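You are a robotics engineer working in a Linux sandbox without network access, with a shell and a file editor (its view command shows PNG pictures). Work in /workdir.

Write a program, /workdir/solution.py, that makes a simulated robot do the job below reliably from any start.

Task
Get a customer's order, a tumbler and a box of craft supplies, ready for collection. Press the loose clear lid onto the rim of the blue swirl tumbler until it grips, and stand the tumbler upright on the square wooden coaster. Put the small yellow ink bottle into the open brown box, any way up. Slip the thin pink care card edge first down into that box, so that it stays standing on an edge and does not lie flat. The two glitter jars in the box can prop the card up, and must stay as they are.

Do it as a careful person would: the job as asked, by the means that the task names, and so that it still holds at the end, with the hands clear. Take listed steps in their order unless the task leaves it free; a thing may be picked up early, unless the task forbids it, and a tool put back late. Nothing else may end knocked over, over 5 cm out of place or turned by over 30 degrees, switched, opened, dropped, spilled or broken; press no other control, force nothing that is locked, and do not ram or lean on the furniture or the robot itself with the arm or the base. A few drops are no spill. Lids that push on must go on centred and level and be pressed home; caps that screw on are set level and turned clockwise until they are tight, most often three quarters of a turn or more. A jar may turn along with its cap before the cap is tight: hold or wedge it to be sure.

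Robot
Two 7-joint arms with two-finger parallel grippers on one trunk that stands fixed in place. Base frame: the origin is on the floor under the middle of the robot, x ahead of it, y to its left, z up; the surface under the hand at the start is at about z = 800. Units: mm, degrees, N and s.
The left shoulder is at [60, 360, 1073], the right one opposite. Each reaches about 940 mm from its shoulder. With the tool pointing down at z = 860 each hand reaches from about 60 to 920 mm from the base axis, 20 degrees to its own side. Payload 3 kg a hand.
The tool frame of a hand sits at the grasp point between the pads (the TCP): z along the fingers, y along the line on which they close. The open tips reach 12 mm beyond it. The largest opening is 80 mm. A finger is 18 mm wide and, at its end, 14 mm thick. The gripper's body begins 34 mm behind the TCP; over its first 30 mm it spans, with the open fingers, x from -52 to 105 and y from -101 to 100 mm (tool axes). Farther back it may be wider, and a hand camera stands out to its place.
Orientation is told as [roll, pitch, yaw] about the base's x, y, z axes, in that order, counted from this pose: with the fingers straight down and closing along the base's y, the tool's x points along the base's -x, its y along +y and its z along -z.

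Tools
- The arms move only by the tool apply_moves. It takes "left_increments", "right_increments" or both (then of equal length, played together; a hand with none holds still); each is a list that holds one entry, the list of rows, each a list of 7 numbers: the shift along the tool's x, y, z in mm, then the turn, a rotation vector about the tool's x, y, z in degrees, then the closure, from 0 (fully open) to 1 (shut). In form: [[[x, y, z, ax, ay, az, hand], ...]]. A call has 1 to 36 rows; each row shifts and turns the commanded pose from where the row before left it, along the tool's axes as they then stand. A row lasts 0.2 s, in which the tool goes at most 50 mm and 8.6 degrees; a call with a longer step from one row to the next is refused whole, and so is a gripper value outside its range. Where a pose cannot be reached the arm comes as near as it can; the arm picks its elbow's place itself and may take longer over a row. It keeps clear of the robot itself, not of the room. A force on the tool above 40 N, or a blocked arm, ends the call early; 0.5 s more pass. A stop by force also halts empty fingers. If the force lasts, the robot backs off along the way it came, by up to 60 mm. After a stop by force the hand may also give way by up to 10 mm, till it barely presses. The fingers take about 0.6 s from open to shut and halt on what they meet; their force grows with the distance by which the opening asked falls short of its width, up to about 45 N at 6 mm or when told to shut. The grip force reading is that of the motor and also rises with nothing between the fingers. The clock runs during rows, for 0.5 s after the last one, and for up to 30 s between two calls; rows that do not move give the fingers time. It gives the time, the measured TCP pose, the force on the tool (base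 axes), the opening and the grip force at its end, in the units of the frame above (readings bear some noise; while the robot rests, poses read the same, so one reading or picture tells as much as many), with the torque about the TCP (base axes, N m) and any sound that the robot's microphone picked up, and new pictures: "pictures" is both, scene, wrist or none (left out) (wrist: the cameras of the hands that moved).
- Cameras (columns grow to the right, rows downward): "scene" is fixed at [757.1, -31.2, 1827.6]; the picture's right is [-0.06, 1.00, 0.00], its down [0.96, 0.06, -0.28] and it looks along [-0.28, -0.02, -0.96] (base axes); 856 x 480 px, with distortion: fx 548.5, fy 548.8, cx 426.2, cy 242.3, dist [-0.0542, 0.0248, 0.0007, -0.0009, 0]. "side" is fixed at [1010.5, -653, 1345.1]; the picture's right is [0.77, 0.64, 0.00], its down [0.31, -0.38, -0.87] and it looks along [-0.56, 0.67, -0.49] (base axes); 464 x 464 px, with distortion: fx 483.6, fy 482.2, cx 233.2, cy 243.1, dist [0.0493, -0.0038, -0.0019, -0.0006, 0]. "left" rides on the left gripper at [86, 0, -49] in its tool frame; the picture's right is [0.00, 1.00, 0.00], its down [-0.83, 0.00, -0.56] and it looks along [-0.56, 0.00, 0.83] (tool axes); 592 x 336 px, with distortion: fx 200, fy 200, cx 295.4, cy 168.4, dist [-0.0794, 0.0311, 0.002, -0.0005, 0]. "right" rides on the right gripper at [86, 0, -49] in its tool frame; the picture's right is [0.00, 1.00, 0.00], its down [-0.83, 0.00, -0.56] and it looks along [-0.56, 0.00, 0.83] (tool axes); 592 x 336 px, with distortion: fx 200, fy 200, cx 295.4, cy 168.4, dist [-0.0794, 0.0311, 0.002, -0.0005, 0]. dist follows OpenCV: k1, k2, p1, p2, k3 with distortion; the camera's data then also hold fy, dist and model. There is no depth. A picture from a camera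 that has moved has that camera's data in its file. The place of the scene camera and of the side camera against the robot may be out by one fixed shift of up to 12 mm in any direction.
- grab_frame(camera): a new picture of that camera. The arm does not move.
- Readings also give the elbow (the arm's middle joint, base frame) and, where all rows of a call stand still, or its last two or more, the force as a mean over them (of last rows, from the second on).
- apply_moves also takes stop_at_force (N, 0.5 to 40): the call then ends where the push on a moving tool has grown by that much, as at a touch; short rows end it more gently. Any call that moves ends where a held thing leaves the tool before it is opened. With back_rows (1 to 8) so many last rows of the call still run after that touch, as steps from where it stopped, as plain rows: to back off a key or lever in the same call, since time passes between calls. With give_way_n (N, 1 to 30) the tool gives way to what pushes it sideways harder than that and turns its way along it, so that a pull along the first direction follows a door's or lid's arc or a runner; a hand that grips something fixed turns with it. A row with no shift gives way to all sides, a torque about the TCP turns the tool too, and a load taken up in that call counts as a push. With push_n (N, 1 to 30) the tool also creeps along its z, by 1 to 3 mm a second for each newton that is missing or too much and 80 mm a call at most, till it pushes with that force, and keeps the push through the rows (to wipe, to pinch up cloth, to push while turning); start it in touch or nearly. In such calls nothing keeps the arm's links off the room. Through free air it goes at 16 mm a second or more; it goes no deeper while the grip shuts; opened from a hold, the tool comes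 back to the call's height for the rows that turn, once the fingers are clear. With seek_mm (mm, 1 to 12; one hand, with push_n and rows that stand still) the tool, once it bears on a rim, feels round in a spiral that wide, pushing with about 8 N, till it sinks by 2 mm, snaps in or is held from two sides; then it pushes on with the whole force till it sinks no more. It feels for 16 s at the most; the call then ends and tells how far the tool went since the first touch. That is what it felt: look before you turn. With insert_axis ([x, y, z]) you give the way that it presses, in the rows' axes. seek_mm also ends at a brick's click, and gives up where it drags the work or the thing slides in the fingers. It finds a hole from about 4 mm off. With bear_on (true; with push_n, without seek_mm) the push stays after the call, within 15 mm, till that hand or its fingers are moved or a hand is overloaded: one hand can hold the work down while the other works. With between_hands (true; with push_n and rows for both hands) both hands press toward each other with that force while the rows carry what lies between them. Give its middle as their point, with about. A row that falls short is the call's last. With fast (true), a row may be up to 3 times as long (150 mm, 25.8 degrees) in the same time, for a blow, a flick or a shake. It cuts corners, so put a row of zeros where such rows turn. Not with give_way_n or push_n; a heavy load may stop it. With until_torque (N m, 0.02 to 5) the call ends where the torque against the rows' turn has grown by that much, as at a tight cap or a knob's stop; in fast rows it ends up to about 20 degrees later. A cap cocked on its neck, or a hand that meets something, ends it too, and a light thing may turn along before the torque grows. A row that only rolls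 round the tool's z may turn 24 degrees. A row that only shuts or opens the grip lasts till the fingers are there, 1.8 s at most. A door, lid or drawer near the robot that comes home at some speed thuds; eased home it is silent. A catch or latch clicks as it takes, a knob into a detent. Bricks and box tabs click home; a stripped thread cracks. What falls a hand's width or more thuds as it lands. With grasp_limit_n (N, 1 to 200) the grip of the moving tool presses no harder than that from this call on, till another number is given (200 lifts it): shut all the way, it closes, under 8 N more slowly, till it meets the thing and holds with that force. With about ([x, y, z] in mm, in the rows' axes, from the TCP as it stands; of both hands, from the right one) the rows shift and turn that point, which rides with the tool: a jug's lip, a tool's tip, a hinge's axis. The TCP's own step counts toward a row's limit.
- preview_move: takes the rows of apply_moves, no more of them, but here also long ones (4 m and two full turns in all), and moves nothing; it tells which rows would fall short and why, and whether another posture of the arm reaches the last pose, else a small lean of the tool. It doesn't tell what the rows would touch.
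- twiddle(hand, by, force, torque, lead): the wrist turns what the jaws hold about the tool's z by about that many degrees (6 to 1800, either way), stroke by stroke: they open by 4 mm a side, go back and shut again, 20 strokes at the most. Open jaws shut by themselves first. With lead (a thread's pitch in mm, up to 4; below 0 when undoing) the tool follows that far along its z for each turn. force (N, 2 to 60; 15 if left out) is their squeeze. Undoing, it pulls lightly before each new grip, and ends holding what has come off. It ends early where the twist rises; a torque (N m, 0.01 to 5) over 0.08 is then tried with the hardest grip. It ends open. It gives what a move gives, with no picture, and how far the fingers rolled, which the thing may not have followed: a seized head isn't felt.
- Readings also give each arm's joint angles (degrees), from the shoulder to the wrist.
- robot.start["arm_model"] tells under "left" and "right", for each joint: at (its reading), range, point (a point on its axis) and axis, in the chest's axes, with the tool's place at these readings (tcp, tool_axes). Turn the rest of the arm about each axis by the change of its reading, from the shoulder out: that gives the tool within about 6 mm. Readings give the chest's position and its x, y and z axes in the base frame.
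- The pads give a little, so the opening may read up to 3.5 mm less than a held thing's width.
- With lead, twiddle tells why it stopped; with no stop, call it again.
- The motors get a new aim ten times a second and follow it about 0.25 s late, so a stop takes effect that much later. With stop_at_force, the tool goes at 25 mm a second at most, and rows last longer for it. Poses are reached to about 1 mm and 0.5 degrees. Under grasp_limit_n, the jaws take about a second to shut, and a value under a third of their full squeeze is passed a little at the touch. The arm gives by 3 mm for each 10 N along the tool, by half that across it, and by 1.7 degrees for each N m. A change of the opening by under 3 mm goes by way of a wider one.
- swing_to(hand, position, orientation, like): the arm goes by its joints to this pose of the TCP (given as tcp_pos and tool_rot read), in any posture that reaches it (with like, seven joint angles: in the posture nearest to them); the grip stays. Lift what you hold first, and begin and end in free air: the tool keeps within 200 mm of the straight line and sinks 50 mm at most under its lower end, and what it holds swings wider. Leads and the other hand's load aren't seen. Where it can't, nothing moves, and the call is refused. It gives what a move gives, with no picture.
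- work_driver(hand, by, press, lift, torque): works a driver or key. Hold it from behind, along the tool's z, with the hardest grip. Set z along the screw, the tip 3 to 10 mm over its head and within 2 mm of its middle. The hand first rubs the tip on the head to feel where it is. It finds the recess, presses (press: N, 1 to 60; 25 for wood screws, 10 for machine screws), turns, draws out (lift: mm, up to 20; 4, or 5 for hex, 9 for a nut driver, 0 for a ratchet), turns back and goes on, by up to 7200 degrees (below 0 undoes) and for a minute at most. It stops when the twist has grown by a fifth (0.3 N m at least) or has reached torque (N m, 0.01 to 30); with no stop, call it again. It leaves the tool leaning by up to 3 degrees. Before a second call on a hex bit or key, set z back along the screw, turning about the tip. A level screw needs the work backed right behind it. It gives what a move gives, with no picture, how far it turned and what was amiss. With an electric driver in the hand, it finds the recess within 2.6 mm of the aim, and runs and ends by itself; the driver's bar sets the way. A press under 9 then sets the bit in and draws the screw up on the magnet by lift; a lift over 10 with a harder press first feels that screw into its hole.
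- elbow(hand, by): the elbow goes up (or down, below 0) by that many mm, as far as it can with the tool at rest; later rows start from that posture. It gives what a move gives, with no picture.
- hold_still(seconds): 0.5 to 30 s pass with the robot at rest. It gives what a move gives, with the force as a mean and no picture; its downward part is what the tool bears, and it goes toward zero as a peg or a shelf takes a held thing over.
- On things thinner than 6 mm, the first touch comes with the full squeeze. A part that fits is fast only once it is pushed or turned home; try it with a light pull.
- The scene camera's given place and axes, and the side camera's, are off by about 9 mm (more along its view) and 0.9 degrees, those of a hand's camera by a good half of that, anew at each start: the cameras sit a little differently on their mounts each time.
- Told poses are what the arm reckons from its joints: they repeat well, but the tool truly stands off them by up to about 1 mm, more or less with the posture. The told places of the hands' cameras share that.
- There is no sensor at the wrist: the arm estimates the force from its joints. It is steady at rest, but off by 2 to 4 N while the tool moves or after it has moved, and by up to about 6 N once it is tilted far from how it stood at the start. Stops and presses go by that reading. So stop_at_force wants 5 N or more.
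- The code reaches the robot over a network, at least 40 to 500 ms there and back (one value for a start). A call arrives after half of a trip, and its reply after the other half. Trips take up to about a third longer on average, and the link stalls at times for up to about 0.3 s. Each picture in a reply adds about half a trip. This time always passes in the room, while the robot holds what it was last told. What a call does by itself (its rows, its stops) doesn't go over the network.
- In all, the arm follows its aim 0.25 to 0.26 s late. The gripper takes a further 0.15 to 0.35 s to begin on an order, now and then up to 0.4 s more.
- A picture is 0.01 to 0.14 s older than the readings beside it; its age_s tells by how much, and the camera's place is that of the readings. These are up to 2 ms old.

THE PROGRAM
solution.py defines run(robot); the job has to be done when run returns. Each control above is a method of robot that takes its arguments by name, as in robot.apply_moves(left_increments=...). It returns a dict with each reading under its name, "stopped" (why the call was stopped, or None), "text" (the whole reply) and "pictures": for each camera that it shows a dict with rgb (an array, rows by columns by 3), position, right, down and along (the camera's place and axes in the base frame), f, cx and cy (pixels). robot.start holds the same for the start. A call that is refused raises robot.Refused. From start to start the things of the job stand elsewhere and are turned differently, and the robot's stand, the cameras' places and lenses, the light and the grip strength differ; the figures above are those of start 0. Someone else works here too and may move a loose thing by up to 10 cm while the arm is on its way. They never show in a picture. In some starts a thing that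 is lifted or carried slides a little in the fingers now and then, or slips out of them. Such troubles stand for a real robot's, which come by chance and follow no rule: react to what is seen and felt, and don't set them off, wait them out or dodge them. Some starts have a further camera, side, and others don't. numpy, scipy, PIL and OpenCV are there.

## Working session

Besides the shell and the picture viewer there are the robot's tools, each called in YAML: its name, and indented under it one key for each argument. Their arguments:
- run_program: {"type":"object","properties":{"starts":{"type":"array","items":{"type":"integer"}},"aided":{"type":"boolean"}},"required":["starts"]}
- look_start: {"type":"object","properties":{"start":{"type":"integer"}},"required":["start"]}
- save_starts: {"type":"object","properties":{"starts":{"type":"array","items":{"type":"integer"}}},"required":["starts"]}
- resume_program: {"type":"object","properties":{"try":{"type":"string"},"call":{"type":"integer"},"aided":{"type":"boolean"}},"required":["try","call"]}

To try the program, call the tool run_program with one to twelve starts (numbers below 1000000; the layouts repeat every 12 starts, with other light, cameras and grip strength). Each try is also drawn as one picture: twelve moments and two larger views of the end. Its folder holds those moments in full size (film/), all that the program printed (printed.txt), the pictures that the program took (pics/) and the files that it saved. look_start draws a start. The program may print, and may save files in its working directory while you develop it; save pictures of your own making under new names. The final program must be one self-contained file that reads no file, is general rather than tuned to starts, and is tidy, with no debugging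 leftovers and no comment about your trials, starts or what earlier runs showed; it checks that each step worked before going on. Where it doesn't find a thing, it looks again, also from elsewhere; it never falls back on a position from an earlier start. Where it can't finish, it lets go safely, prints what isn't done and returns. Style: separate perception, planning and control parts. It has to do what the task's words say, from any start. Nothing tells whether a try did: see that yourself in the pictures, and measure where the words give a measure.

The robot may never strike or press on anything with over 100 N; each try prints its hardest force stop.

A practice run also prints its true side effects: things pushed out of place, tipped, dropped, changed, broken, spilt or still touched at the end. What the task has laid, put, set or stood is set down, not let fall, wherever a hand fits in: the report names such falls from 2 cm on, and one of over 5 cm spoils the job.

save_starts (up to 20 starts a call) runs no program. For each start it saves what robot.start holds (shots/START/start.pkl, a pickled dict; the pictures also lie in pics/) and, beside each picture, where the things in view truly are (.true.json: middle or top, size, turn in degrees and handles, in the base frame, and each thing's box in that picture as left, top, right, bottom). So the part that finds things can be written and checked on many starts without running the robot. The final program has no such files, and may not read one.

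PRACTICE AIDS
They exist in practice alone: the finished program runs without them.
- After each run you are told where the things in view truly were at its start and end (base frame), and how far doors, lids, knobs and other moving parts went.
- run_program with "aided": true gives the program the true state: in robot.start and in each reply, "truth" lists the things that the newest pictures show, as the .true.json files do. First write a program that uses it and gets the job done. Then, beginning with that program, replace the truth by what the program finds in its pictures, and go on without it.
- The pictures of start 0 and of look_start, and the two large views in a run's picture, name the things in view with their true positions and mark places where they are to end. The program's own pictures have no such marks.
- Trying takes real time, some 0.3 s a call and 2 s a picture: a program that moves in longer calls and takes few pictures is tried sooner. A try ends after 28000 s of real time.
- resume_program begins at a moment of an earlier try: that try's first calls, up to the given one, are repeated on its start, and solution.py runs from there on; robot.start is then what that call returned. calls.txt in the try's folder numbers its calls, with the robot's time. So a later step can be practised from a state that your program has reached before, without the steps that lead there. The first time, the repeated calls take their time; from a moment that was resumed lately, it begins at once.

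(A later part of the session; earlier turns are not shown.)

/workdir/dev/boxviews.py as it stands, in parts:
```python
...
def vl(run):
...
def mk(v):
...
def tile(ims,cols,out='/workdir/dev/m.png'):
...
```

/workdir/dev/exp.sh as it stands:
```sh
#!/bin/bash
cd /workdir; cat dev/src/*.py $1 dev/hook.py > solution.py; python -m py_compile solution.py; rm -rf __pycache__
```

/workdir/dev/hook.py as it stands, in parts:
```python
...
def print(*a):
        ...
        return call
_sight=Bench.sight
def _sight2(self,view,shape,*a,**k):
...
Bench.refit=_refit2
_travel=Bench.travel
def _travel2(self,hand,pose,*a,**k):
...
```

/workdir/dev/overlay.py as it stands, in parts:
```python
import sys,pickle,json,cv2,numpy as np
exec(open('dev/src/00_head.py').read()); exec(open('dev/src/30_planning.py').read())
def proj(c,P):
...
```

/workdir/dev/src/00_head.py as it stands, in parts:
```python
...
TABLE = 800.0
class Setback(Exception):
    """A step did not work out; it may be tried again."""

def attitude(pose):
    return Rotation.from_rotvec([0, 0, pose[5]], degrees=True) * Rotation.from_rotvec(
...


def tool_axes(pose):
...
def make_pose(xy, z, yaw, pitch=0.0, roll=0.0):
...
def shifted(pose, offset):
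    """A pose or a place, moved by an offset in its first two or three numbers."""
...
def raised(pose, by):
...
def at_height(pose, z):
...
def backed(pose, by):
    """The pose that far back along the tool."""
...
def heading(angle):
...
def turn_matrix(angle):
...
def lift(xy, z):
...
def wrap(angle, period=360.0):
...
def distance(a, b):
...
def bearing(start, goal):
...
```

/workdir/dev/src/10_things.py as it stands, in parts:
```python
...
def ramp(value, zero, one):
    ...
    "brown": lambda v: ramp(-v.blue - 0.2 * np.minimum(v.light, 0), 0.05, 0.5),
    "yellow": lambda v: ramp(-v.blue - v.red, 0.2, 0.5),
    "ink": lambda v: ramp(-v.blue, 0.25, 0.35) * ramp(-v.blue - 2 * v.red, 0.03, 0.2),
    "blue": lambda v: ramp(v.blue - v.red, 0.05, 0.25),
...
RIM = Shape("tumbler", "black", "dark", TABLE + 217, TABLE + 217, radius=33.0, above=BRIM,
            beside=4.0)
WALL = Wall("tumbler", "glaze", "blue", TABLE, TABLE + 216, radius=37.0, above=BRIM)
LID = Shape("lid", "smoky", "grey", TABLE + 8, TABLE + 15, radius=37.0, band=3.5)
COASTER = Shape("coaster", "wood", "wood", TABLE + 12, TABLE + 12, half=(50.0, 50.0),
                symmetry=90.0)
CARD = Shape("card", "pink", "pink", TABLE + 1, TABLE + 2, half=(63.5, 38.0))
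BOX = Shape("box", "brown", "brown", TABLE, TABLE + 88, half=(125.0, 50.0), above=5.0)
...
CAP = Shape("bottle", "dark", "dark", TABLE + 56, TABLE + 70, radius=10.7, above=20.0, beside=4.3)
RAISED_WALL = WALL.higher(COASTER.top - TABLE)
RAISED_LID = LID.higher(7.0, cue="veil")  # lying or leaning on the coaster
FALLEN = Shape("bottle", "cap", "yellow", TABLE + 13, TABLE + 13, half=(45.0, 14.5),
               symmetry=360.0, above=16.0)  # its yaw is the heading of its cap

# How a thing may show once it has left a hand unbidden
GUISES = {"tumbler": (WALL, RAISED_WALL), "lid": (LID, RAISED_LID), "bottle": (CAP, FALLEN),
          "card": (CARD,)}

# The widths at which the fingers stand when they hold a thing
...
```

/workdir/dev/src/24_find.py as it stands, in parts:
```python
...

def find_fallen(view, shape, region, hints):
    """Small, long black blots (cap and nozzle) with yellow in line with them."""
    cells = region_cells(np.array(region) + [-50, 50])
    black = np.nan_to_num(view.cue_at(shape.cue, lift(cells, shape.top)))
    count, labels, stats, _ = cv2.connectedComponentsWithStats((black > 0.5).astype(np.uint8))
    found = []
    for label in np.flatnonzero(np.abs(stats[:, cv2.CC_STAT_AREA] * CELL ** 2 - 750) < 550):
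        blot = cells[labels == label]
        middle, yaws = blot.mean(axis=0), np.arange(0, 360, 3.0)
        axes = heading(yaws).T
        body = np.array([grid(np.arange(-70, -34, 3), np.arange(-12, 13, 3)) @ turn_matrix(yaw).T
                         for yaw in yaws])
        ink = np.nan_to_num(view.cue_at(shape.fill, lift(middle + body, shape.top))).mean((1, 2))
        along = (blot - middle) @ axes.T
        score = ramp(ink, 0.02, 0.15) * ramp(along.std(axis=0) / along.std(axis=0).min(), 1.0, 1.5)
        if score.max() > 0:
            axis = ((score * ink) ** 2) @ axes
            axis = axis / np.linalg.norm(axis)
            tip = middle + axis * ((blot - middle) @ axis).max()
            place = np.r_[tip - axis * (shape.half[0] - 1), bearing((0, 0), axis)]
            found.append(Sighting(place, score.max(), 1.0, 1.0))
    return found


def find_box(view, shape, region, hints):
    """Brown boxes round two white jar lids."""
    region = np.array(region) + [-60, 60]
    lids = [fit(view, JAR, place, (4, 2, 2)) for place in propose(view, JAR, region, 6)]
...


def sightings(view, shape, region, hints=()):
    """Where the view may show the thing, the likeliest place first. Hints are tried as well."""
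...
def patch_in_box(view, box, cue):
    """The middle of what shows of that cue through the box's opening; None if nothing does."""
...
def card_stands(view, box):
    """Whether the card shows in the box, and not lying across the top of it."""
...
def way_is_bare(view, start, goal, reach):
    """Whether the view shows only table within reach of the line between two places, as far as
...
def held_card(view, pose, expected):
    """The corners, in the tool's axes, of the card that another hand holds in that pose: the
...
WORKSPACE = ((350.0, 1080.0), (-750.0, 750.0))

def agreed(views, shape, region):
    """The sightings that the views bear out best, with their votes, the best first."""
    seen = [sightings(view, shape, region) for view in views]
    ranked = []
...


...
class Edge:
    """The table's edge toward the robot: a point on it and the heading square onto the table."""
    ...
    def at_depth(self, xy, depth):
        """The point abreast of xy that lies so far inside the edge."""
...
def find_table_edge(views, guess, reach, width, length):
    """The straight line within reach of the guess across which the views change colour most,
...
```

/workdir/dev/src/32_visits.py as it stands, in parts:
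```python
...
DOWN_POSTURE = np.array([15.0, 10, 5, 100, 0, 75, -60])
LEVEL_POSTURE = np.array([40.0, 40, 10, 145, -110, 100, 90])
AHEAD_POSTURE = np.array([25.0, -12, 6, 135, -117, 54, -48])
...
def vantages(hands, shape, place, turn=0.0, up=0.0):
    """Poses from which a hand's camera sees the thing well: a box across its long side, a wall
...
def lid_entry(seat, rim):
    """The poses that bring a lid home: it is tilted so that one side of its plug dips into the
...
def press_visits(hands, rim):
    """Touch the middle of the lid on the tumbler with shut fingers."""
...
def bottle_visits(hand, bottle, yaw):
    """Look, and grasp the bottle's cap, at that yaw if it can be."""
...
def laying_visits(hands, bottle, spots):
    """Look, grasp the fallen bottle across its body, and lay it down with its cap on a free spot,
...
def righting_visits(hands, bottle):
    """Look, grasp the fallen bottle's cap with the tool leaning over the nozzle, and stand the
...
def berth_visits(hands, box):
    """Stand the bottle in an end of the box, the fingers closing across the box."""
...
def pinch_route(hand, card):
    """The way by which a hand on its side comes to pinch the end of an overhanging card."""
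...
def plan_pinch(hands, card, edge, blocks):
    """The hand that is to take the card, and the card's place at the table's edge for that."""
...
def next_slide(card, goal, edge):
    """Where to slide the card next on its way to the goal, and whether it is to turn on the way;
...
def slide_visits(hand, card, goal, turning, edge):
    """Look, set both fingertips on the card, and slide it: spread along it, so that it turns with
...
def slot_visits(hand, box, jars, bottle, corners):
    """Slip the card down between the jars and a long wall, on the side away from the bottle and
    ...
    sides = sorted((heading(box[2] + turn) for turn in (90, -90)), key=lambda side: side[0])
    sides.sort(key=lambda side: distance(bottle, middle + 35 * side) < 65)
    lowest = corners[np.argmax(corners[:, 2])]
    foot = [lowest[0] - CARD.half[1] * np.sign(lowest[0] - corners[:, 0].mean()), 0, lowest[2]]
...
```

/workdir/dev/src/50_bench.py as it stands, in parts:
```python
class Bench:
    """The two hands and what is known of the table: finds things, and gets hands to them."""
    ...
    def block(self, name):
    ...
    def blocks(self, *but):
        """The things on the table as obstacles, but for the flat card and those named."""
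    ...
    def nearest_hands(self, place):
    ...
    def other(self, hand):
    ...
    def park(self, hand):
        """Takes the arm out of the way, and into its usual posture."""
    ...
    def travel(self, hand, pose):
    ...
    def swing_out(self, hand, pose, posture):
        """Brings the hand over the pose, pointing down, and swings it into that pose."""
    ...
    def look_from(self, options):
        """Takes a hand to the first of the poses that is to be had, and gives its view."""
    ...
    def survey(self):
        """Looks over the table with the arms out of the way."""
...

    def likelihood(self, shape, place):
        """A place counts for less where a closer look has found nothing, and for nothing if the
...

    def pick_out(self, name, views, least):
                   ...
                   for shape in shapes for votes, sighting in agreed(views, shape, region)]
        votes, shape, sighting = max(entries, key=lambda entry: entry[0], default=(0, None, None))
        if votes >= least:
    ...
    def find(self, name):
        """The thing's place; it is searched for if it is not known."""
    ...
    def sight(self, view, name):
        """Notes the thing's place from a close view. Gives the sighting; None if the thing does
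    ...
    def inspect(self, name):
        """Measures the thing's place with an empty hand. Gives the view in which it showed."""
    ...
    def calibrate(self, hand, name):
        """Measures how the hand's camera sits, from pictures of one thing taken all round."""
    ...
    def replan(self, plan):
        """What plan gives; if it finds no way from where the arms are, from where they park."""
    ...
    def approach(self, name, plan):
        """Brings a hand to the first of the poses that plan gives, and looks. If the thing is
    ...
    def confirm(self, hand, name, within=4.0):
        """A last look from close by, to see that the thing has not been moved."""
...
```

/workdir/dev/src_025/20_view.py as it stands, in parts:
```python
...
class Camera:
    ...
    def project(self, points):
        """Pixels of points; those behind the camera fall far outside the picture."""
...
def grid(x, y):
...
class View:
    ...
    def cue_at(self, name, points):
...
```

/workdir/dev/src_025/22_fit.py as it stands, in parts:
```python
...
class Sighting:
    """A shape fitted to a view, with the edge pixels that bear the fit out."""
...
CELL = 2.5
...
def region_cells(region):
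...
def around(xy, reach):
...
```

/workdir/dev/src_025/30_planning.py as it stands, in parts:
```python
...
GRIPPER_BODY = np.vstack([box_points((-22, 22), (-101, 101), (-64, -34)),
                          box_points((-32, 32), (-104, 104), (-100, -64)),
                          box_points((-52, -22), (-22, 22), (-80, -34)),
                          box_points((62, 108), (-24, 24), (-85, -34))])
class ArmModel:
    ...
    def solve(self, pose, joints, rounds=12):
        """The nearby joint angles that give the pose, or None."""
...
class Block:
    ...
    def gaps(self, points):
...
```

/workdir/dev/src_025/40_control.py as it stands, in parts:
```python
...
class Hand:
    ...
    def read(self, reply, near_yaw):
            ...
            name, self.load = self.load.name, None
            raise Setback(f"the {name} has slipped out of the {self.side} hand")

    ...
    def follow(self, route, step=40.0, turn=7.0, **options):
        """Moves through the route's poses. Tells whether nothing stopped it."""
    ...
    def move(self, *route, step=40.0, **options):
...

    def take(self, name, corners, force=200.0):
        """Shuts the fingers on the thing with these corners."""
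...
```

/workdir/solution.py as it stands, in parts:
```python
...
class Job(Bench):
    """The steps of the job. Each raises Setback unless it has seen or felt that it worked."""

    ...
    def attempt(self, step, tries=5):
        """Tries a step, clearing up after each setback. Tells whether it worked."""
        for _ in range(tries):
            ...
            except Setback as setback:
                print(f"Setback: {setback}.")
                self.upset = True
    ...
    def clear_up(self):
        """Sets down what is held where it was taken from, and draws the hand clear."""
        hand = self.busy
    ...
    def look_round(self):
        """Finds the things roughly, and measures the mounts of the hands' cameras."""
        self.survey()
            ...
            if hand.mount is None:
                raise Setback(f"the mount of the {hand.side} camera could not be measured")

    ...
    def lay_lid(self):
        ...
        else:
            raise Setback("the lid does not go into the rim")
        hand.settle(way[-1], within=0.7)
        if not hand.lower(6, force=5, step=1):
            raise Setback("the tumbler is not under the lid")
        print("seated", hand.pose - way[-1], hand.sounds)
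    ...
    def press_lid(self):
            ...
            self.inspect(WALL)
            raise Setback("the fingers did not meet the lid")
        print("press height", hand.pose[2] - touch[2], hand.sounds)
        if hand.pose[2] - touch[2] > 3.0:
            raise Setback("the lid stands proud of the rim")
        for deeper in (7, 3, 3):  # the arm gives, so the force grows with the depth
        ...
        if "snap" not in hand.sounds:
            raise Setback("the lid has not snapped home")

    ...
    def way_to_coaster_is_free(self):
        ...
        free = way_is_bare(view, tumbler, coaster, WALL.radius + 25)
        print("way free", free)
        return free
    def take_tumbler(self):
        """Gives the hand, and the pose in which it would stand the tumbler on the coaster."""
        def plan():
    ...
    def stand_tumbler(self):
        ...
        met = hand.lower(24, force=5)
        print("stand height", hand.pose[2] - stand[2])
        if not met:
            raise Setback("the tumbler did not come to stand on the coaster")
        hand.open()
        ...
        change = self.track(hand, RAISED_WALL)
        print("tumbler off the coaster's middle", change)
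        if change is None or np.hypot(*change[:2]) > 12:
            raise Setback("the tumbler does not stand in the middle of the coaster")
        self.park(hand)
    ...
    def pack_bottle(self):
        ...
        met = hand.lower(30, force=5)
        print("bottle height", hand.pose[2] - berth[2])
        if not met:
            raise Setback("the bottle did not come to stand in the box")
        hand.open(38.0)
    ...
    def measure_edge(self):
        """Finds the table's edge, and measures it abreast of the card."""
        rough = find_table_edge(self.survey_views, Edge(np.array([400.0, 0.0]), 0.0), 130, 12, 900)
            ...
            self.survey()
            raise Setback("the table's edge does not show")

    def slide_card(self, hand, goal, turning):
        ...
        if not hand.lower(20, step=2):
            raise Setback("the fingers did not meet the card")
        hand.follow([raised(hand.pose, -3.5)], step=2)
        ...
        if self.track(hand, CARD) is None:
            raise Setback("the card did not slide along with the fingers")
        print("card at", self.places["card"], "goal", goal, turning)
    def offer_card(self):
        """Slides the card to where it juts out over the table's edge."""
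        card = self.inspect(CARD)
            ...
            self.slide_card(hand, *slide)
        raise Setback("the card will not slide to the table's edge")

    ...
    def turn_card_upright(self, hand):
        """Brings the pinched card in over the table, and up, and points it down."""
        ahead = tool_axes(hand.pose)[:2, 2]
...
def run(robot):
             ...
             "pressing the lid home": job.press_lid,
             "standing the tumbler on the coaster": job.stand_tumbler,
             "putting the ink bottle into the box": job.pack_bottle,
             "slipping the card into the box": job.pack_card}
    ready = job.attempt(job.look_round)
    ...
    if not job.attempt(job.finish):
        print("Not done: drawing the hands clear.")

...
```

```bash
cd /workdir/dev
python - <<'E'
def sub(f,a,b,n=1):
    s=open('src/'+f).read(); assert s.count(a)==1,(f,a,s.count(a))
    open('src/'+f,'w').write(s.replace(a,b))
sub('00_head.py','''def attitude(pose):''','''class Slip(Setback):
    """A thing has left a hand unbidden, over the spot xy."""

    def __init__(self, name, xy):
        super().__init__(f"the {name} has slipped out of the hand")
        self.name, self.xy = name, xy


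def attitude(pose):''')
sub('10_things.py','''# How a thing may show once it has left a hand unbidden
GUISES = {"tumbler": (WALL, RAISED_WALL), "lid": (LID, RAISED_LID), "bottle": (CAP, FALLEN),
          "card": (CARD,)}
''','''# The shapes by which one and the same thing may show once it has gone astray
GUISES = ((WALL, RAISED_WALL), (LID, RAISED_LID), (CAP, FALLEN))
''')
sub('40_control.py','''            raise Setback(f"the {name} has slipped out of the {self.side} hand")''','''            raise Slip(name, self.pose[:2])''')
sub('24_find.py','def agreed(views, shape, region):','def agreed(views, shape):')
sub('24_find.py','seen = [sightings(view, shape, region) for view in views]','seen = [sightings(view, shape, WORKSPACE) for view in views]')
s=open('src/50_bench.py').read()
i=s.index('    def likelihood'); j=s.index('        votes, shape, sighting = max(')
s=s[:i]+'''    def likelihood(self, shape, xy):
        """A spot counts for less where a closer look has found nothing, or far from where the
        thing has dropped, and for nothing if the shape's height does not go with the coaster."""
        if shape in (WALL, RAISED_WALL, LID, RAISED_LID) and "coaster" in self.places:
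            gap = self.block("coaster").gaps(lift([xy], 0.0))[0]
            if (gap < (35 if shape.name == "lid" else 10)) != (shape in (RAISED_WALL, RAISED_LID)):
                return 0.0
        doubts = sum(other is shape and distance(spot, xy) < 40 for other, spot in self.mistaken)
        doubts += distance(self.dropped.get(shape.name, xy), xy) > 300
        return 1 / (1 + 2 * doubts)

    def pick_out(self, name, views, least):
        """Notes the place on which the views agree. Tells whether there is one."""
        shapes = [self.shapes[name]]
        if name in self.dropped or any(shape.name == name for shape, _ in self.mistaken):
            shapes = next((guises for guises in GUISES if shapes[0] in guises), shapes)
        entries = [(votes * self.likelihood(shape, sighting.place[:2]), shape, sighting)
                   for shape in shapes for votes, sighting in agreed(views, shape)]
'''+s[j:]
open('src/50_bench.py','w').write(s)
E
cat > src/60_job.py <<'E'


# ----------------------------------------------------------------------------------------------
# The job
# ----------------------------------------------------------------------------------------------

class Job(Bench):
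    """The steps of the job. Each raises Setback unless it has seen or felt that it worked."""

    def __init__(self, robot):
        super().__init__(robot)
        self.homes = {}  # by each thing's name, the spot from which it was first taken
        self.packed_bottle = None  # where in the box it shows
        self.edge = None
        self.upset = False  # whether a step was broken off

    def attempt(self, step, tries=6):
        """Tries a step, clearing up after each setback. Tells whether it worked."""
        for _ in range(tries):
            try:
                if self.upset:
                    self.clear_up()
                step()
                return True
            except Setback as setback:
                print(f"Setback: {setback}.")
                self.upset = True
                if isinstance(setback, Slip):
                    self.dropped[setback.name] = setback.xy
                    self.places.pop(setback.name, None)
        return False

    def clear_up(self):
        """Sets down what is held where it was taken from, and draws the hand clear."""
        hand = self.busy
        if hand.load and hand.load.name == "card":
            self.lay_card_back(hand)
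        elif hand.load:
            self.travel(hand, raised(hand.load.grasp, 28))
            hand.lower(35, force=5)
        hand.let_go(min(hand.width + 20, OPEN))
        if not hand.upright():
            self.park(hand)
        self.upset = False

    def look_round(self):
        """Finds the things roughly, and measures the mounts of the hands' cameras."""
        self.survey()
        for name in self.shapes:
            self.pick_out(name, self.survey_views, 0.8)
        for hand in self.hands:
            names = sorted(("tumbler", "card", "coaster"), key=lambda name: distance(
                self.find(name)[:2], (550, 250 * hand.outward)))
            for name in names:
                if hand.mount is None:
                    self.attempt(lambda: self.calibrate(hand, name), tries=1)
            if hand.mount is None:
                raise Setback(f"the mount of the {hand.side} camera could not be measured")

    def finish(self):
        for hand in self.hands:
            self.park(hand)

    def take(self, hand, name, force=200.0):
        self.homes.setdefault(name, self.places[name][:2])
        hand.take(name, self.shapes[name].corners(self.places[name], 1), force)

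    def pick_up(self, name, plan, opening=OPEN, force=200.0):
        """Looks at a low thing, takes it and lifts it a little. Gives the hand and the last pose
        of the plan."""
        hand, stops = self.approach(name, plan)
        grasp = stops[1]
        hand.open(opening)
        hand.settle(raised(grasp, 46))
        if self.shapes[name] in (LID, CAP):
            self.confirm(hand, name)
        hand.settle(raised(grasp, 22), within=0.4)
        if hand.lower(hand.pose[2] - grasp[2], force=8):
            raise Setback(f"the fingers came down on the {name}")
        hand.settle(grasp, within=0.4)
        self.take(hand, name, force)
        hand.rise(20, step=10)
        return hand, stops[-1]

    def shift(self, name, visits, shape, opening=OPEN, force=200.0):
        """Takes a thing that has gone astray and sets it down so that it shows by that shape."""
        hand, goal = self.pick_up(name, lambda: choose(visits(), self.blocks(name), wanted=12),
                                  opening, force)
        self.travel(hand, raised(goal, 25))
        hand.lower(35, force=5)
        hand.let_go(opening)
        self.shapes[name], self.places[name] = shape, np.r_[goal[:2], 180.0 * (shape is FALLEN)]
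        self.inspect(name)

    # The lid

    def lid_visits(self, goal):
        top = lift(self.places["lid"][:2], self.shapes["lid"].top)
        return lid_visits(self.nearest_hands(goal), top, goal)

    def take_lid(self):
        def plan():
            top = lift(self.places["tumbler"][:2], RIM.crown)
            return choose(self.lid_visits(top), self.blocks("lid"), wanted=12)

        def plan_rim():
            hand, (_, _, seat) = plan()
            return hand, [raised(seat, 45), seat]

        for name in ("box", "lid"):
            self.inspect(name)
        if self.shapes["lid"] is RAISED_LID:
            home = self.homes.get("lid", self.places["coaster"][:2] + [0, 130])
            self.shift("lid", lambda: self.lid_visits(lift(home, LID.top)), LID)
        self.inspect("tumbler")
        self.approach("tumbler", plan_rim)
        return self.pick_up("lid", plan)[0]

    def lay_lid(self):
        hand = self.take_lid()
        grasp, rim = hand.load.grasp, self.places["tumbler"]
        middle = (lift(self.places["lid"][:2], LID.top) - grasp[:3]) @ tool_axes(grasp) * [1, 0, 1]
        seat = make_pose(rim, RIM.crown, grasp[5], grasp[4])
        over, near, *way = lid_entry(shifted(seat, -tool_axes(seat) @ middle), rim)
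        self.travel(hand, over)
        self.confirm(hand, "tumbler")
        for _ in range(3):
            hand.settle(near, within=0.7)
            hand.follow(way, step=1.5, turn=1.3, stop_at_force=7)
            print("seat", hand.pose - way[-1])
            if hand.pose[2] - way[-1][2] < 2.0 and abs(hand.pose[4] - way[-1][4]) < 1.5:
                break
            hand.rise(14, step=4)
        else:
            raise Setback("the lid does not go into the rim")
        hand.settle(way[-1], within=0.7)
        if not hand.lower(6, force=5, step=1):
            raise Setback("the tumbler is not under the lid")
        print("seated", hand.pose - way[-1], hand.sounds)
        hand.open()
        self.shapes["tumbler"] = WALL
        del self.places["lid"]
        hand.rise(40)

    def snapped(self):
        return any("snap" in hand.sounds for hand in self.hands)

    def press_lid(self):
        rim = self.find("tumbler")
        hands = sorted(self.hands, key=lambda hand: hand is not self.busy)
        hand, (touch,) = choose(press_visits(hands, rim), self.blocks())
        self.travel(hand, raised(touch, 25))
        hand.open(0.0)
        hand.settle(raised(touch, 12))
        if not hand.lower(20, step=2):
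            self.inspect("tumbler")
            raise Setback("the fingers did not meet the lid")
        print("press height", hand.pose[2] - touch[2], hand.sounds)
        if hand.pose[2] - touch[2] > 3.0:
            raise Setback("the lid stands proud of the rim")
        for deeper in (7, 3, 3):  # the arm gives, so the force grows with the depth
            hand.follow([raised(hand.pose, -deeper)] * 3, step=2)
            print("pressed", hand.pose[2] - touch[2], hand.force, hand.sounds)
            if self.snapped():
                break
        hand.follow([raised(hand.pose, 45)], step=10)
        if not self.snapped():
            raise Setback("the lid has not snapped home")

    # The tumbler

    def tumbler_stands(self):
        off = distance(self.places["tumbler"][:2], self.find("coaster")[:2])
        print("tumbler off the coaster's middle", off)
        return self.shapes["tumbler"] is RAISED_WALL and off < 10

    def way_to_coaster_is_free(self):
        tumbler, coaster = self.places["tumbler"], self.places["coaster"]
        if distance(tumbler[:2], coaster[:2]) > 300:
            return False
        middle = (tumbler + coaster) / 2
        view = self.look_from(vantages(self.nearest_hands(middle), COASTER, middle, up=160))
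        view.hide(self.shapes["tumbler"].corners(tumbler, 5))
        view.hide(COASTER.corners(coaster, 5))
        free = way_is_bare(view, tumbler, coaster, WALL.radius + 25)
        print("way free", free)
        return free

    def take_tumbler(self):
        """Gives the hand, and the pose in which it would stand the tumbler on the coaster."""
        def plan():
            options = grasps(hands, wall, self.places["tumbler"], self.places["coaster"])
            return choose(options, self.blocks("tumbler"), wanted=15, last_hang=205)

        wall, hands = self.shapes["tumbler"], self.nearest_hands(self.places["coaster"])
        grasps = top_grasps
        try:
            self.replan(plan)
        except Setback:
            hands, grasps = hands[:1], side_grasps
            out = hands[0].outward
            self.swing_out(hands[0], make_pose((600, 150 * out), TABLE + 400, -165 * out, 88),
                           AHEAD_POSTURE)
        hand, (_, grasp, stand) = self.approach("tumbler", plan)
        hand.settle(backed(grasp, 42 if hand.upright() else 65))
        hand.move(grasp, step=4, stop_at_force=6)
        self.take(hand, "tumbler")
        return hand, stand

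    def stand_tumbler(self):
        if self.shapes["tumbler"] is RIM:
            self.shapes["tumbler"] = WALL
        self.inspect("tumbler")
        if self.tumbler_stands():
            return
        if self.shapes["tumbler"] is WALL:
            self.inspect("coaster")
        low = self.way_to_coaster_is_free()
        hand, stand = self.take_tumbler()
        over = raised(stand, 27)
        hand.move(at_height(hand.pose, over[2]), step=8)
        if low:
            hand.move(over, step=25)
        else:
            self.travel(hand, over)
        self.confirm(hand, "coaster")
        met = hand.lower(34, force=5)
        print("stand height", hand.pose[2] - stand[2])
        if not met:
            raise Setback("the tumbler did not come to stand on the coaster")
        self.shapes["tumbler"], self.places["tumbler"] = RAISED_WALL, self.places["coaster"] * [1, 1, 0]
        hand.let_go(OPEN)
        if hand.upright():
            hand.move(shifted(hand.pose, -35 * heading(stand[5])))
        else:
            hand.move(backed(hand.pose, 55))
        if not (self.sight(hand.view(), "tumbler") and self.tumbler_stands()):
            raise Setback("the tumbler does not stand in the middle of the coaster")
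        self.park(hand)

    # The bottle

    def bottle_is_packed(self):
        """Looks into the box for the yellow ink, from several sides if need be."""
        views = itertools.chain([self.inspect("box")], self.views_into_box())
        for view in views:
            self.packed_bottle = patch_in_box(view, self.places["box"], "ink")
            if self.packed_bottle is not None:
                return True
        return False

    def views_into_box(self):
        box = self.places["box"]
        for along in (60, -60):
            over = shifted(box, along * heading(box[2]) + [60, 0])
            yield self.look_from(vantages(self.nearest_hands(over), BOX, over))

    def right_bottle(self):
        """Turns the fallen bottle so that there is room round its cap, and stands it up."""
        def laying():
            spots = sorted(self.homes.values(), key=lambda xy: distance(xy, self.places["bottle"][:2]))
            return laying_visits(hands, self.places["bottle"], spots)

        hands = self.nearest_hands(self.places["bottle"])
        self.shift("bottle", laying, FALLEN, 55.0, 25.0)
        self.shift("bottle", lambda: righting_visits(hands, self.places["bottle"]), CAP, 55.0, 25.0)

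    def plan_berth(self, hands):
        return choose(berth_visits(hands, self.places["box"]), self.blocks(), wanted=7)

    def pack_bottle(self):
        def plan():
            bottle = self.places["bottle"]
            hand, (berth,) = self.plan_berth(self.nearest_hands(bottle))
            return choose(bottle_visits(hand, bottle, berth[5]), self.blocks("bottle"))

        if "bottle" in self.places or "bottle" not in self.homes:
            self.inspect("box")
        elif self.bottle_is_packed():
            return
        self.inspect("bottle")
        if self.shapes["bottle"] is FALLEN:
            self.right_bottle()
        hand, _ = self.pick_up("bottle", plan, 50.0, 25.0)
        _, (berth,) = self.plan_berth([hand])
        self.travel(hand, raised(berth, 116))
        self.confirm(hand, "box", within=5)
        hand.settle(raised(berth, 110))
        met = hand.lower(116, force=5, step=5)
        print("bottle height", hand.pose[2] - berth[2])
        if not met or hand.pose[2] - berth[2] > 30:
            raise Setback("the bottle did not come to stand in the box")
        hand.open(38.0)
        del self.places["bottle"]
        hand.rise(110)
        if not self.bottle_is_packed():
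            raise Setback("the bottle does not show in the box")

    # The card

    def measure_edge(self):
        """Finds the table's edge, and measures it abreast of the card."""
        rough = find_table_edge(self.survey_views, Edge(np.array([400.0, 0.0]), 0.0), 130, 12, 900)
        if rough is not None:
            card = self.places["card"]
            over = rough.at_depth(card[:2], 95)
            view = self.look_from((hand, [make_pose(over, TABLE + z, rough.inward, 25)])
                                  for hand in self.nearest_hands(card) for z in (160, 280))
            guess = Edge(rough.at_depth(card[:2], 0), rough.inward)
            self.edge = find_table_edge([view], guess, 30, 4, 400)
            print("edge", self.edge)
        if self.edge is None:
            self.survey()
            raise Setback("the table's edge does not show")

    def slide_card(self, hand, goal, turning):
        def plan():
            options = slide_visits(hand, self.places["card"], goal, turning, self.edge)
            return choose(options, self.blocks(), wanted=15)

        _, (_, start, end) = self.approach("card", plan)
        hand.open(OPEN if turning else 30.0)
        hand.settle(raised(start, 12))
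        self.confirm(hand, "card")
        if not hand.lower(20, step=2):
            raise Setback("the fingers did not meet the card")
        hand.follow([raised(hand.pose, -3.5)], step=2)
        hand.follow([at_height(end, hand.pose[2])], step=10, turn=4)
        self.places["card"] = self.places["card"] + (hand.pose - start)[[0, 1, 5]]
        hand.rise(10, step=5)
        hand.rise(100)
        if not self.sight(hand.view(), "card"):
            raise Setback("the card did not slide along with the fingers")
        print("card at", self.places["card"], "goal", goal, turning)

    def offer_card(self):
        """Slides the card to where it juts out over the table's edge."""
        self.inspect("card")
        if self.edge is None:
            self.measure_edge()
        card = self.places["card"]
        hand, goal = plan_pinch(self.nearest_hands(card), card, self.edge, self.blocks())
        for _ in range(8):
            card = self.places["card"]
            slide = next_slide(card, goal, self.edge)
            if slide is None:
                return hand, np.r_[card[:2], goal[2] + wrap(card[2] - goal[2], 180)]
            self.slide_card(hand, *slide)
        raise Setback("the card will not slide to the table's edge")

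    def turn_card_upright(self, hand):
        """Brings the pinched card in over the table, and up, and points it down."""
        ahead = tool_axes(hand.pose)[:2, 2]
        start = hand.pose
        hand.move(raised(start, 40), step=10)
        hand.move(shifted(start, lift(40 * ahead, 50)), shifted(start, lift(40 * ahead, 130)),
                  shifted(start, lift(70 * ahead, 200)))
        upright = make_pose(start[:2] + 100 * ahead, TABLE + 240, -90 * hand.outward)
        like = hand.model.solve(upright, DOWN_POSTURE, rounds=40)
        hand.swing(upright, DOWN_POSTURE if like is None else like)

    def lay_card_back(self, hand):
        pinch = hand.load.grasp
        if hand.upright():
            self.swing_out(hand, raised(backed(pinch, -40), 190), LEVEL_POSTURE)
        hand.move(at_height(pinch, hand.pose[2]), raised(pinch, 20), step=20)
        hand.move(raised(pinch, 4), step=4)

    def take_card(self):
        hand, card = self.offer_card()
        high, near, pinch = pinch_route(hand, card)
        self.swing_out(hand, high, LEVEL_POSTURE)
        hand.opening = 30.0
        hand.move(near, step=25)
        hand.settle(near)
        hand.move(pinch, step=5, stop_at_force=8)
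        hand.take("card", replace(CARD, above=4.0).corners(card) - [0, 0, 2])
        self.turn_card_upright(hand)
        return hand

    def card_is_packed(self):
        return card_stands(self.inspect("box"), self.places["box"])

    def pack_card(self):
        def plan():
            options = slot_visits(hand, self.places["box"], self.jars, self.packed_bottle, corners)
            return choose(options, self.blocks())[1]

        if self.card_is_packed():
            return
        hand = self.take_card()
        corners = hand.load.corners
        self.travel(hand, plan()[0])
        self.confirm(hand, "box", within=5)
        view = self.other(hand).view()
        hand.hide_fingers(view)
        hand.hide(view, GRIPPER_BODY)
        corners = held_card(view, hand.pose, corners)
        entry, slot = plan()
        hand.settle(entry)
        hand.move(slot, step=10)
        hand.open(40.0)
        del self.places["card"]
        hand.move(backed(slot, 100), step=15)
        if not self.card_is_packed():
            raise Setback("the card does not stand in the box")


def run(robot):
    job = Job(robot)
    tasks = {"pressing the lid onto the tumbler": (job.lay_lid, job.press_lid),
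             "standing the tumbler on the coaster": (job.stand_tumbler,),
             "putting the ink bottle into the box": (job.pack_bottle,),
             "slipping the card into the box": (job.pack_card,)}
    ready = job.attempt(job.look_round)
    for task, steps in tasks.items():
        if not (ready and all(job.attempt(step) for step in steps)):
            print(f"Not done: {task}.")
    if not job.attempt(job.finish):
        print("Not done: drawing the hands clear.")
E
python - <<'E'
def sub(f,a,b,n=1):
    s=open(f).read(); assert s.count(a)==1,(f,a,s.count(a))
    open(f,'w').write(s.replace(a,b))
sub('src/40_control.py','''    def take(self, name''','''    def let_go(self, opening):
        """Opens and draws back; sideways first if the fingers are left with little room, so that
        they do not catch under a brim."""
        tight = self.load is not None and opening - self.width < 15 and self.upright()
        self.open(opening)
        if tight:
            self.follow([shifted(self.pose, 45 * tool_axes(self.pose)[:, 0])], step=8)
        self.follow([backed(self.pose, 70)], step=15)

    def take(self, name''')
sub('src/32_visits.py','''    sides.sort(key=lambda side: distance(bottle, middle + 35 * side) < 65)
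''','''    if bottle is not None:
        sides.sort(key=lambda side: distance(bottle, middle + 35 * side) < 65)
''')
s=open('hook.py').read()
i=s.index('_sight=Bench.sight'); j=s.index('_travel=Bench.travel')
s=s[:i]+'''def _keep(view,shape,last,**k):
    p=dict(view.camera.picture); p['png']=cv2.imencode('.png',p.pop('rgb'))[1]
    _views.append(dict(n=_state['n'],shape=shape.name,cue=shape.cue,pic=p,last=last,true=dict(_true),clear=cv2.imencode('.png',view.clear)[1],position=view.camera.position,axes=view.camera.axes,**k))
_sight=Bench.sight
def _sight2(self,view,name):
    shape=self.shapes[name]; last=self.places[name].copy(); r=_sight(self,view,name); t=_true.get(name)
    print('   see',name,shape.cue,shape.top,None if r is None else (r.place, 'q %.2f'%r.quality,'err',None if t is None else r.place[:2]-t[:2]))
    _keep(view,shape,last)
    return r
Bench.sight=_sight2
_refit=refit
def refit(view,shape,place):
    last=place.copy(); r=_refit(view,shape,place); t=_true.get(shape.name)
    print('   refit',shape.name,r.place-last, 'q %.2f shown %.2f borne %.2f'%(r.quality,r.shown,r.borne_out),'err',None if t is None else r.place[:2]-t[:2])
    _keep(view,shape,last,refit=True)
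    return r
_pick=Bench.pick_out
def _pick2(self,name,views,least):
    r=_pick(self,name,views,least); t=_true.get(name)
    if name in self.dropped or not r:
        print('   pick',name,len(views),r and (self.shapes[name].cue,self.shapes[name].top,self.places[name]),'true',t)
        for v in (views if len(views)==3 else views[-1:]): _keep(v,self.shapes[name],None,search=True)
    return r
Bench.pick_out=_pick2
'''+s[j:]
open('hook.py','w').write(s)
E
./build.sh; cat > t1.py <<'E'
from boxviews import *
V=[v for v in vl('025_start50') if 130<v['n']<400 and v['shape'] in('bottle','box')]
for v in V[:22]:
    w=mk(v); print(v['n'],v['true']['bottle'],[(s.place,round(s.quality,2)) for s in sightings(w,FALLEN,WORKSPACE) if s.quality>0.3])
E
python t1.py
```

```text
1890 solution.py
134 [710. 254. 814. -93.  91.] [(array([ 853.81, -501.56,  -66.67]), np.float64(1.0)), (array([708.86, 253.21,  -6.02]), np.float64(0.68))]
139 [710. 254. 814. -93.  91.] [(array([713.62, 253.31,  -4.08]), np.float64(1.0)), (array([749.65, 722.74,  93.69]), np.float64(1.0)), (array([879.04, 349.12,  73.48]), np.float64(1.0))]
142 [710. 254. 814. -93.  91.] [(array([711.42, 253.71,  -6.29]), np.float64(1.0)), (array([910.74, 361.29, 145.57]), np.float64(1.0)), (array([1154.02,  122.88,  178.54]), np.float64(0.58))]
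145 [710. 254. 814. -93.  91.] [(array([711.42, 254.45,  -4.74]), np.float64(1.0))]
150 [710. 254. 814. -93.  91.] [(array([710.54, 251.45,  -6.98]), np.float64(1.0)), (array([ 853.59, -495.27,  -65.09]), np.float64(1.0)), (array([930.81, 394.54, 166.19]), np.float64(1.0)), (array([989.11, 370.72, -61.5 ]), np.float64(1.0)), (array([ 770.36, -367.72,  113.18]), np.float64(0.61))]
190 [710. 254. 814. -93.  91.] []
193 [710. 254. 814. -93.  91.] []
196 [710. 254. 814. -93.  91.] []
203 [710. 254. 814. -93.  91.] [(array([ 854.07, -501.45,  -66.81]), np.float64(1.0)), (array([708.88, 253.32,  -6.47]), np.float64(0.55))]
245 [710. 254. 814. -93.  91.] [(array([ 854.23, -496.33,  -65.43]), np.float64(1.0)), (array([924.55, 419.39, 149.1 ]), np.float64(1.0)), (array([708.93, 251.38,  -6.17]), np.float64(0.98))]
283 [710. 254. 814. -93.  91.] []
286 [710. 254. 814. -93.  91.] [(array([1150.18,  115.27, -141.65]), np.float64(0.93))]
289 [710. 254. 814. -93.  91.] []
294 [710. 254. 814. -93.  91.] [(array([ 853.38, -500.7 ,  -67.11]), np.float64(1.0)), (array([708.83, 252.87,  -6.68]), np.float64(0.84))]
387 [710. 254. 814. -93.  91.] [(array([ 321.12, -622.6 ,  -72.57]), np.float64(1.0)), (array([ 332.1 , -590.11,  -32.11]), np.float64(1.0)), (array([ 471.93, -376.06,  115.35]), np.float64(1.0)), (array([ 503.05, -324.8 ,  127.37]), np.float64(1.0))]
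397 [710. 254. 814. -93.  91.] [(array([ 853.48, -495.51,  -65.23]), np.float64(1.0)), (array([921.38, 415.02, 147.46]), np.float64(1.0)), (array([710.95, 251.35,  -5.11]), np.float64(0.9))]/workdir/dev/src/24_find.py:63: RuntimeWarning: divide by zero encountered in divide
  score = ramp(ink, 0.02, 0.15) * ramp(along.std(axis=0) / along.std(axis=0).min(), 1.0, 1.5)
/workdir/dev/src/24_find.py:63: RuntimeWarning: invalid value encountered in divide
  score = ramp(ink, 0.02, 0.15) * ramp(along.std(axis=0) / along.std(axis=0).min(), 1.0, 1.5)
```

```bash
cd /workdir/dev
python - <<'E'
s=open('src/24_find.py').read()
i=s.index('def find_fallen'); j=s.index('def find_box')
s=s[:i]+'''def find_fallen(view, shape, region, hints):
    """Small black blots (cap and nozzle) that point away from some yellow, on a bare table."""
    def seen(cue, along, across, unseen):
        points = np.einsum("nij,abj->nabi", turns, grid(along, across)) + middle
        return np.nan_to_num(view.cue_at(cue, lift(points, shape.top)), nan=unseen).mean((1, 2))

    cells = region_cells(np.array(region) + [-50, 50])
    black = np.nan_to_num(view.cue_at(shape.cue, lift(cells, shape.top))) > 0.5
    _, labels, stats, _ = cv2.connectedComponentsWithStats(black.astype(np.uint8))
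    turns = np.array([turn_matrix(yaw) for yaw in range(0, 360, 3)])
    found = []
    for label in np.flatnonzero(np.abs(stats[:, cv2.CC_STAT_AREA] * CELL ** 2 - 700) < 450):
        middle = cells[labels == label].mean(axis=0)
        blot = cells[labels == label] - middle
        spread = (blot @ turns[..., 0].T).std(axis=0)
        ink = seen(shape.fill, np.arange(-70, -34, 3), np.arange(-12, 13, 3), 0.0)
        bare = seen("grey", np.arange(-70, 21, 6), [-30, -24, 24, 30], 0.7)
        score = (ramp(ink, 0.02, 0.15) * ramp(bare, 0.25, 0.6)
                 * ramp(spread / (spread.min() + 1), 0.9, 1.3))
        if score.max() > 0.1:
            yaw = bearing((0, 0), (score * ink) ** 2 @ turns[..., 0])
            back = shape.half[0] - (blot @ heading(yaw)).max()
            found.append(Sighting(np.r_[middle - back * heading(yaw), yaw], score.max(), 1.0, 1.0))
    return found


'''+s[j:]
open('src/24_find.py','w').write(s)
E
python t1.py | sed 's/np.float64//g; s/array//g'
```

```text
134 [710. 254. 814. -93.  91.] [(([ 853.42, -500.65,  -66.67]), (1.0)), (([707.85, 253.2 ,  -5.78]), (0.66))]
139 [710. 254. 814. -93.  91.] [(([712.63, 253.38,  -4.08]), (1.0)), (([748.27, 722.36,  90.69]), (1.0)), (([878.86, 348.19,  74.4 ]), (0.9))]
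142 [710. 254. 814. -93.  91.] [(([710.42, 253.81,  -6.28]), (1.0)), (([910.04, 360.68, 143.37]), (1.0)), (([1154.92,  125.34, -177.46]), (0.39))]
145 [710. 254. 814. -93.  91.] [(([710.43, 254.53,  -4.74]), (1.0))]
150 [710. 254. 814. -93.  91.] [(([709.56, 251.48,  -6.78]), (1.0)), (([ 853.17, -494.36,  -65.09]), (1.0)), (([ 770.23, -368.91,  110.52]), (0.61)), (([931.01, 399.73, 173.97]), (0.31))]
190 [710. 254. 814. -93.  91.] []
193 [710. 254. 814. -93.  91.] []
196 [710. 254. 814. -93.  91.] []
203 [710. 254. 814. -93.  91.] [(([707.86, 253.29,  -6.19]), (0.53))]
245 [710. 254. 814. -93.  91.] [(([ 853.82, -495.42,  -65.43]), (1.0)), (([707.93, 251.41,  -6.  ]), (1.0)), (([923.92, 419.24, 148.04]), (0.5))]
283 [710. 254. 814. -93.  91.] []
286 [710. 254. 814. -93.  91.] [(([1149.81,  116.84, -139.28]), (0.84))]
289 [710. 254. 814. -93.  91.] []
294 [710. 254. 814. -93.  91.] [(([707.82, 252.89,  -6.48]), (0.82))]
387 [710. 254. 814. -93.  91.] [(([ 502.49, -325.78,  125.8 ]), (1.0)), (([ 482.58, -382.41,  131.39]), (0.83))]
397 [710. 254. 814. -93.  91.] [(([709.95, 251.34,  -4.88]), (0.89)), (([921.86, 414.58, 147.19]), (0.5))]
```

```bash
cd /workdir/dev; cat > t2.py <<'E'
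from boxviews import *
V={v['n']:v for v in vl('025_start50') if v['shape'] in('bottle','box')}
ims=[]
for n,xy in ((134,(853,-500)),(139,(748,722)),(139,(879,348)),(142,(910,360)),(150,(770,-369)),(397,(922,414)),(134,(708,253)),(142,(710,253))):
    w=mk(V[n]); cells=region_cells(around(xy,80)); cells=cv2.resize(cells,None,fx=5,fy=5)
    px=w.camera.project(lift(cells,813)).astype(np.float32)
    ims.append(cv2.remap(w.camera.picture['rgb'],px[...,0],px[...,1],cv2.INTER_CUBIC))
tile(ims,4)
E
python t2.py
```

```text
(no output)
```

View /workdir/dev/m.png

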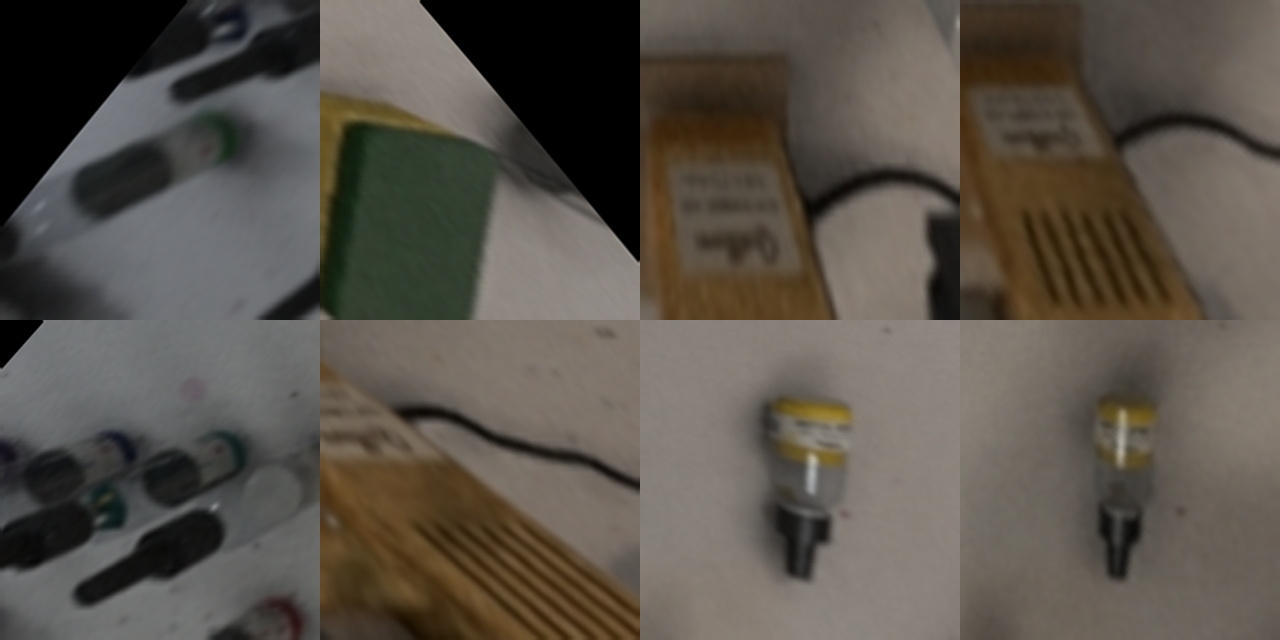

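```bash
cd /workdir/dev
python - <<'E'
def sub(f,a,b,n=1):
    s=open(f).read(); assert s.count(a)==1,(f,a,s.count(a))
    open(f,'w').write(s.replace(a,b))
sub('src/10_things.py','''    "yellow": lambda v: ramp(-v.blue - v.red, 0.2, 0.5),
''','''    "yellow": lambda v: ramp(-v.blue - v.red, 0.2, 0.5) * ramp(v.red, -0.15, -0.05),
''')
sub('src/24_find.py','''        bare = seen("grey", np.arange(-70, 21, 6), [-30, -24, 24, 30], 0.7)
        score = (ramp(ink, 0.02, 0.15) * ramp(bare, 0.25, 0.6)
                 * ramp(spread / (spread.min() + 1), 0.9, 1.3))
        if score.max() > 0.1:
''','''        beside = np.arange(-88, 21, 6), [-32, -26, 26, 32]
        score = (ramp(ink - 2 * seen(shape.fill, *beside, 0.0), 0.02, 0.15)
                 * ramp(seen("grey", *beside, 0.7), 0.25, 0.6)
                 * ramp(spread / spread.min().clip(1), 1.1, 1.5))
        if score.max() > 0.1 and 3.3 < spread.min() and spread.max() < 18:
''')
E
python t1.py | sed 's/np.float64//g; s/array//g'; ls *.py | tr '\n' ' '; cat data.py | head -40
```

```text
134 [710. 254. 814. -93.  91.] [(([707.86, 253.31,  -6.02]), (0.58))]
139 [710. 254. 814. -93.  91.] [(([712.62, 253.28,  -3.84]), (1.0)), (([741.33, 726.04,  74.05]), (0.6))]
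142 [710. 254. 814. -93.  91.] [(([710.39, 253.63,  -5.91]), (1.0))]
145 [710. 254. 814. -93.  91.] [(([710.39, 254.35,  -4.36]), (1.0))]
150 [710. 254. 814. -93.  91.] [(([709.54, 251.67,  -7.18]), (1.0))]
190 [710. 254. 814. -93.  91.] []
193 [710. 254. 814. -93.  91.] []
196 [710. 254. 814. -93.  91.] []
203 [710. 254. 814. -93.  91.] [(([707.86, 253.29,  -6.2 ]), (0.42))]
245 [710. 254. 814. -93.  91.] [(([707.96, 251.61,  -6.42]), (0.94))]
283 [710. 254. 814. -93.  91.] []
286 [710. 254. 814. -93.  91.] []
289 [710. 254. 814. -93.  91.] []
294 [710. 254. 814. -93.  91.] [(([707.85, 253.07,  -6.84]), (0.78))]
387 [710. 254. 814. -93.  91.] []
397 [710. 254. 814. -93.  91.] [(([709.95, 251.63,  -5.51]), (0.82))]
boxviews.py collect.py data.py e1.py hook.py kin.py lib0.py list.py load.py mont.py overlay.py slides.py t1.py t2.py t_body.py t_bot.py t_cal.py t_col.py t_edge.py t_fit.py t_lid.py t_plan0.py t_plan1.py t_plan2.py t_rim.py t_side.py t_side2.py t_side3.py t_sur.py t_v.py t_wall.py import pickle,glob,cv2,numpy as np
def logs():
    for f in sorted(glob.glob('/workdir/runs/01[234]_start*/log.pkl')):
        L=pickle.load(open(f,'rb'))
        for e in L: e['pic']['rgb']=cv2.imdecode(e['png'],1)
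        yield int(f.split('start')[1].split('/')[0]),L
def montage(ims,cols,path='/workdir/dev/m.png',W=None):
    if W: ims=[cv2.resize(i,(W,int(i.shape[0]*W/i.shape[1])),interpolation=cv2.INTER_AREA if W<i.shape[1] else cv2.INTER_CUBIC) for i in ims]
    H=max(i.shape[0] for i in ims); W=max(i.shape[1] for i in ims)
    ims=[cv2.copyMakeBorder(i if i.ndim==3 else cv2.cvtColor(i,cv2.COLOR_GRAY2RGB),0,H-i.shape[0],0,W-i.shape[1],0) for i in ims]
    while len(ims)%cols: ims.append(np.zeros_like(ims[0]))
    cv2.imwrite(path,np.vstack([np.hstack(ims[i:i+cols]) for i in range(0,len(ims),cols)])[...,::-1])
import json
NAMES={'blue swirl tumbler':'tumbler','tumbler lid':'lid','wooden coaster':'coaster','yellow ink bottle':'bottle','packing box':'box','care card':'card'}
def layouts():
    out={}
    for s in range(20):
        d=out.setdefault(s%12,{})
        for f in glob.glob(f'/workdir/shots/{s}/pics/*.true.json'):
            for t in json.load(open(f))['things']:
                if t['name'] in NAMES: d[NAMES[t['name']]]=(*t['centre'][:2],t['yaw'])
    for d in out.values(): d['lid']=(d['box'][0]-160,d['box'][1]-100,0)
    return out
def starts():
    for s in range(20): yield s,pickle.load(open(f'/workdir/shots/{s}/start.pkl','rb'))
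```

```bash
cd /workdir/dev; cat > e2.py <<'E'

# ---- experiment: staged drops ----
class _Dropper:
    """Stages a drop by opening the fingers at a random time after the first take of a thing."""
    def __init__(s,robot,job_ref,plan):
        s.r=robot; s.start=robot.start; s.Refused=robot.Refused; s.job=job_ref; s.plan=plan; s.t={}
    def __getattr__(s,n): return getattr(s.r,n)
    def apply_moves(s,**kw):
        key=[k for k in kw if k.endswith('increments')][0]
        hand=[h for h in s.job[0].hands if key.startswith(h.side)][0]
        if hand.load and hand.load.name in s.plan:
            name=hand.load.name; rows=kw[key][0]; t=s.t.get(name,0.0)
            k=int((s.plan[name]-t)/0.2)
            s.t[name]=t+0.2*len(rows)+0.7
            if k<len(rows):
                k=max(k-2,0); rows=(rows+[[0]*7]*4)[:k+4]
                kw[key]=[[r if i<k else r[:6]+[0.0] for i,r in enumerate(rows)]]
                print('EVENT staged drop',name,round(s.plan.pop(name),1),hand.pose)
        return s.r.apply_moves(**kw)
def run(robot):
    rng=np.random.default_rng(int(abs(robot.start['left_tcp_pos'][0]*977+robot.start['right_tcp_pos'][1]*131)))
    plan=dict(lid=rng.uniform(2.5,6.5),tumbler=rng.uniform(1.5,4.5),bottle=rng.uniform(1.8,4.0))
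    ref=[]; job=Job(_Dropper(robot,ref,plan)); ref.append(job)
    if job.attempt(job.look_round):
        for steps in ((job.lay_lid,job.press_lid),(job.stand_tumbler,),(job.pack_bottle,)):
            if not all(job.attempt(step,tries=3) for step in steps): print('Not done',steps[0].__name__)
    job.attempt(job.finish)
E
./exp.sh dev/e2.py
```

```text
(no output)
```

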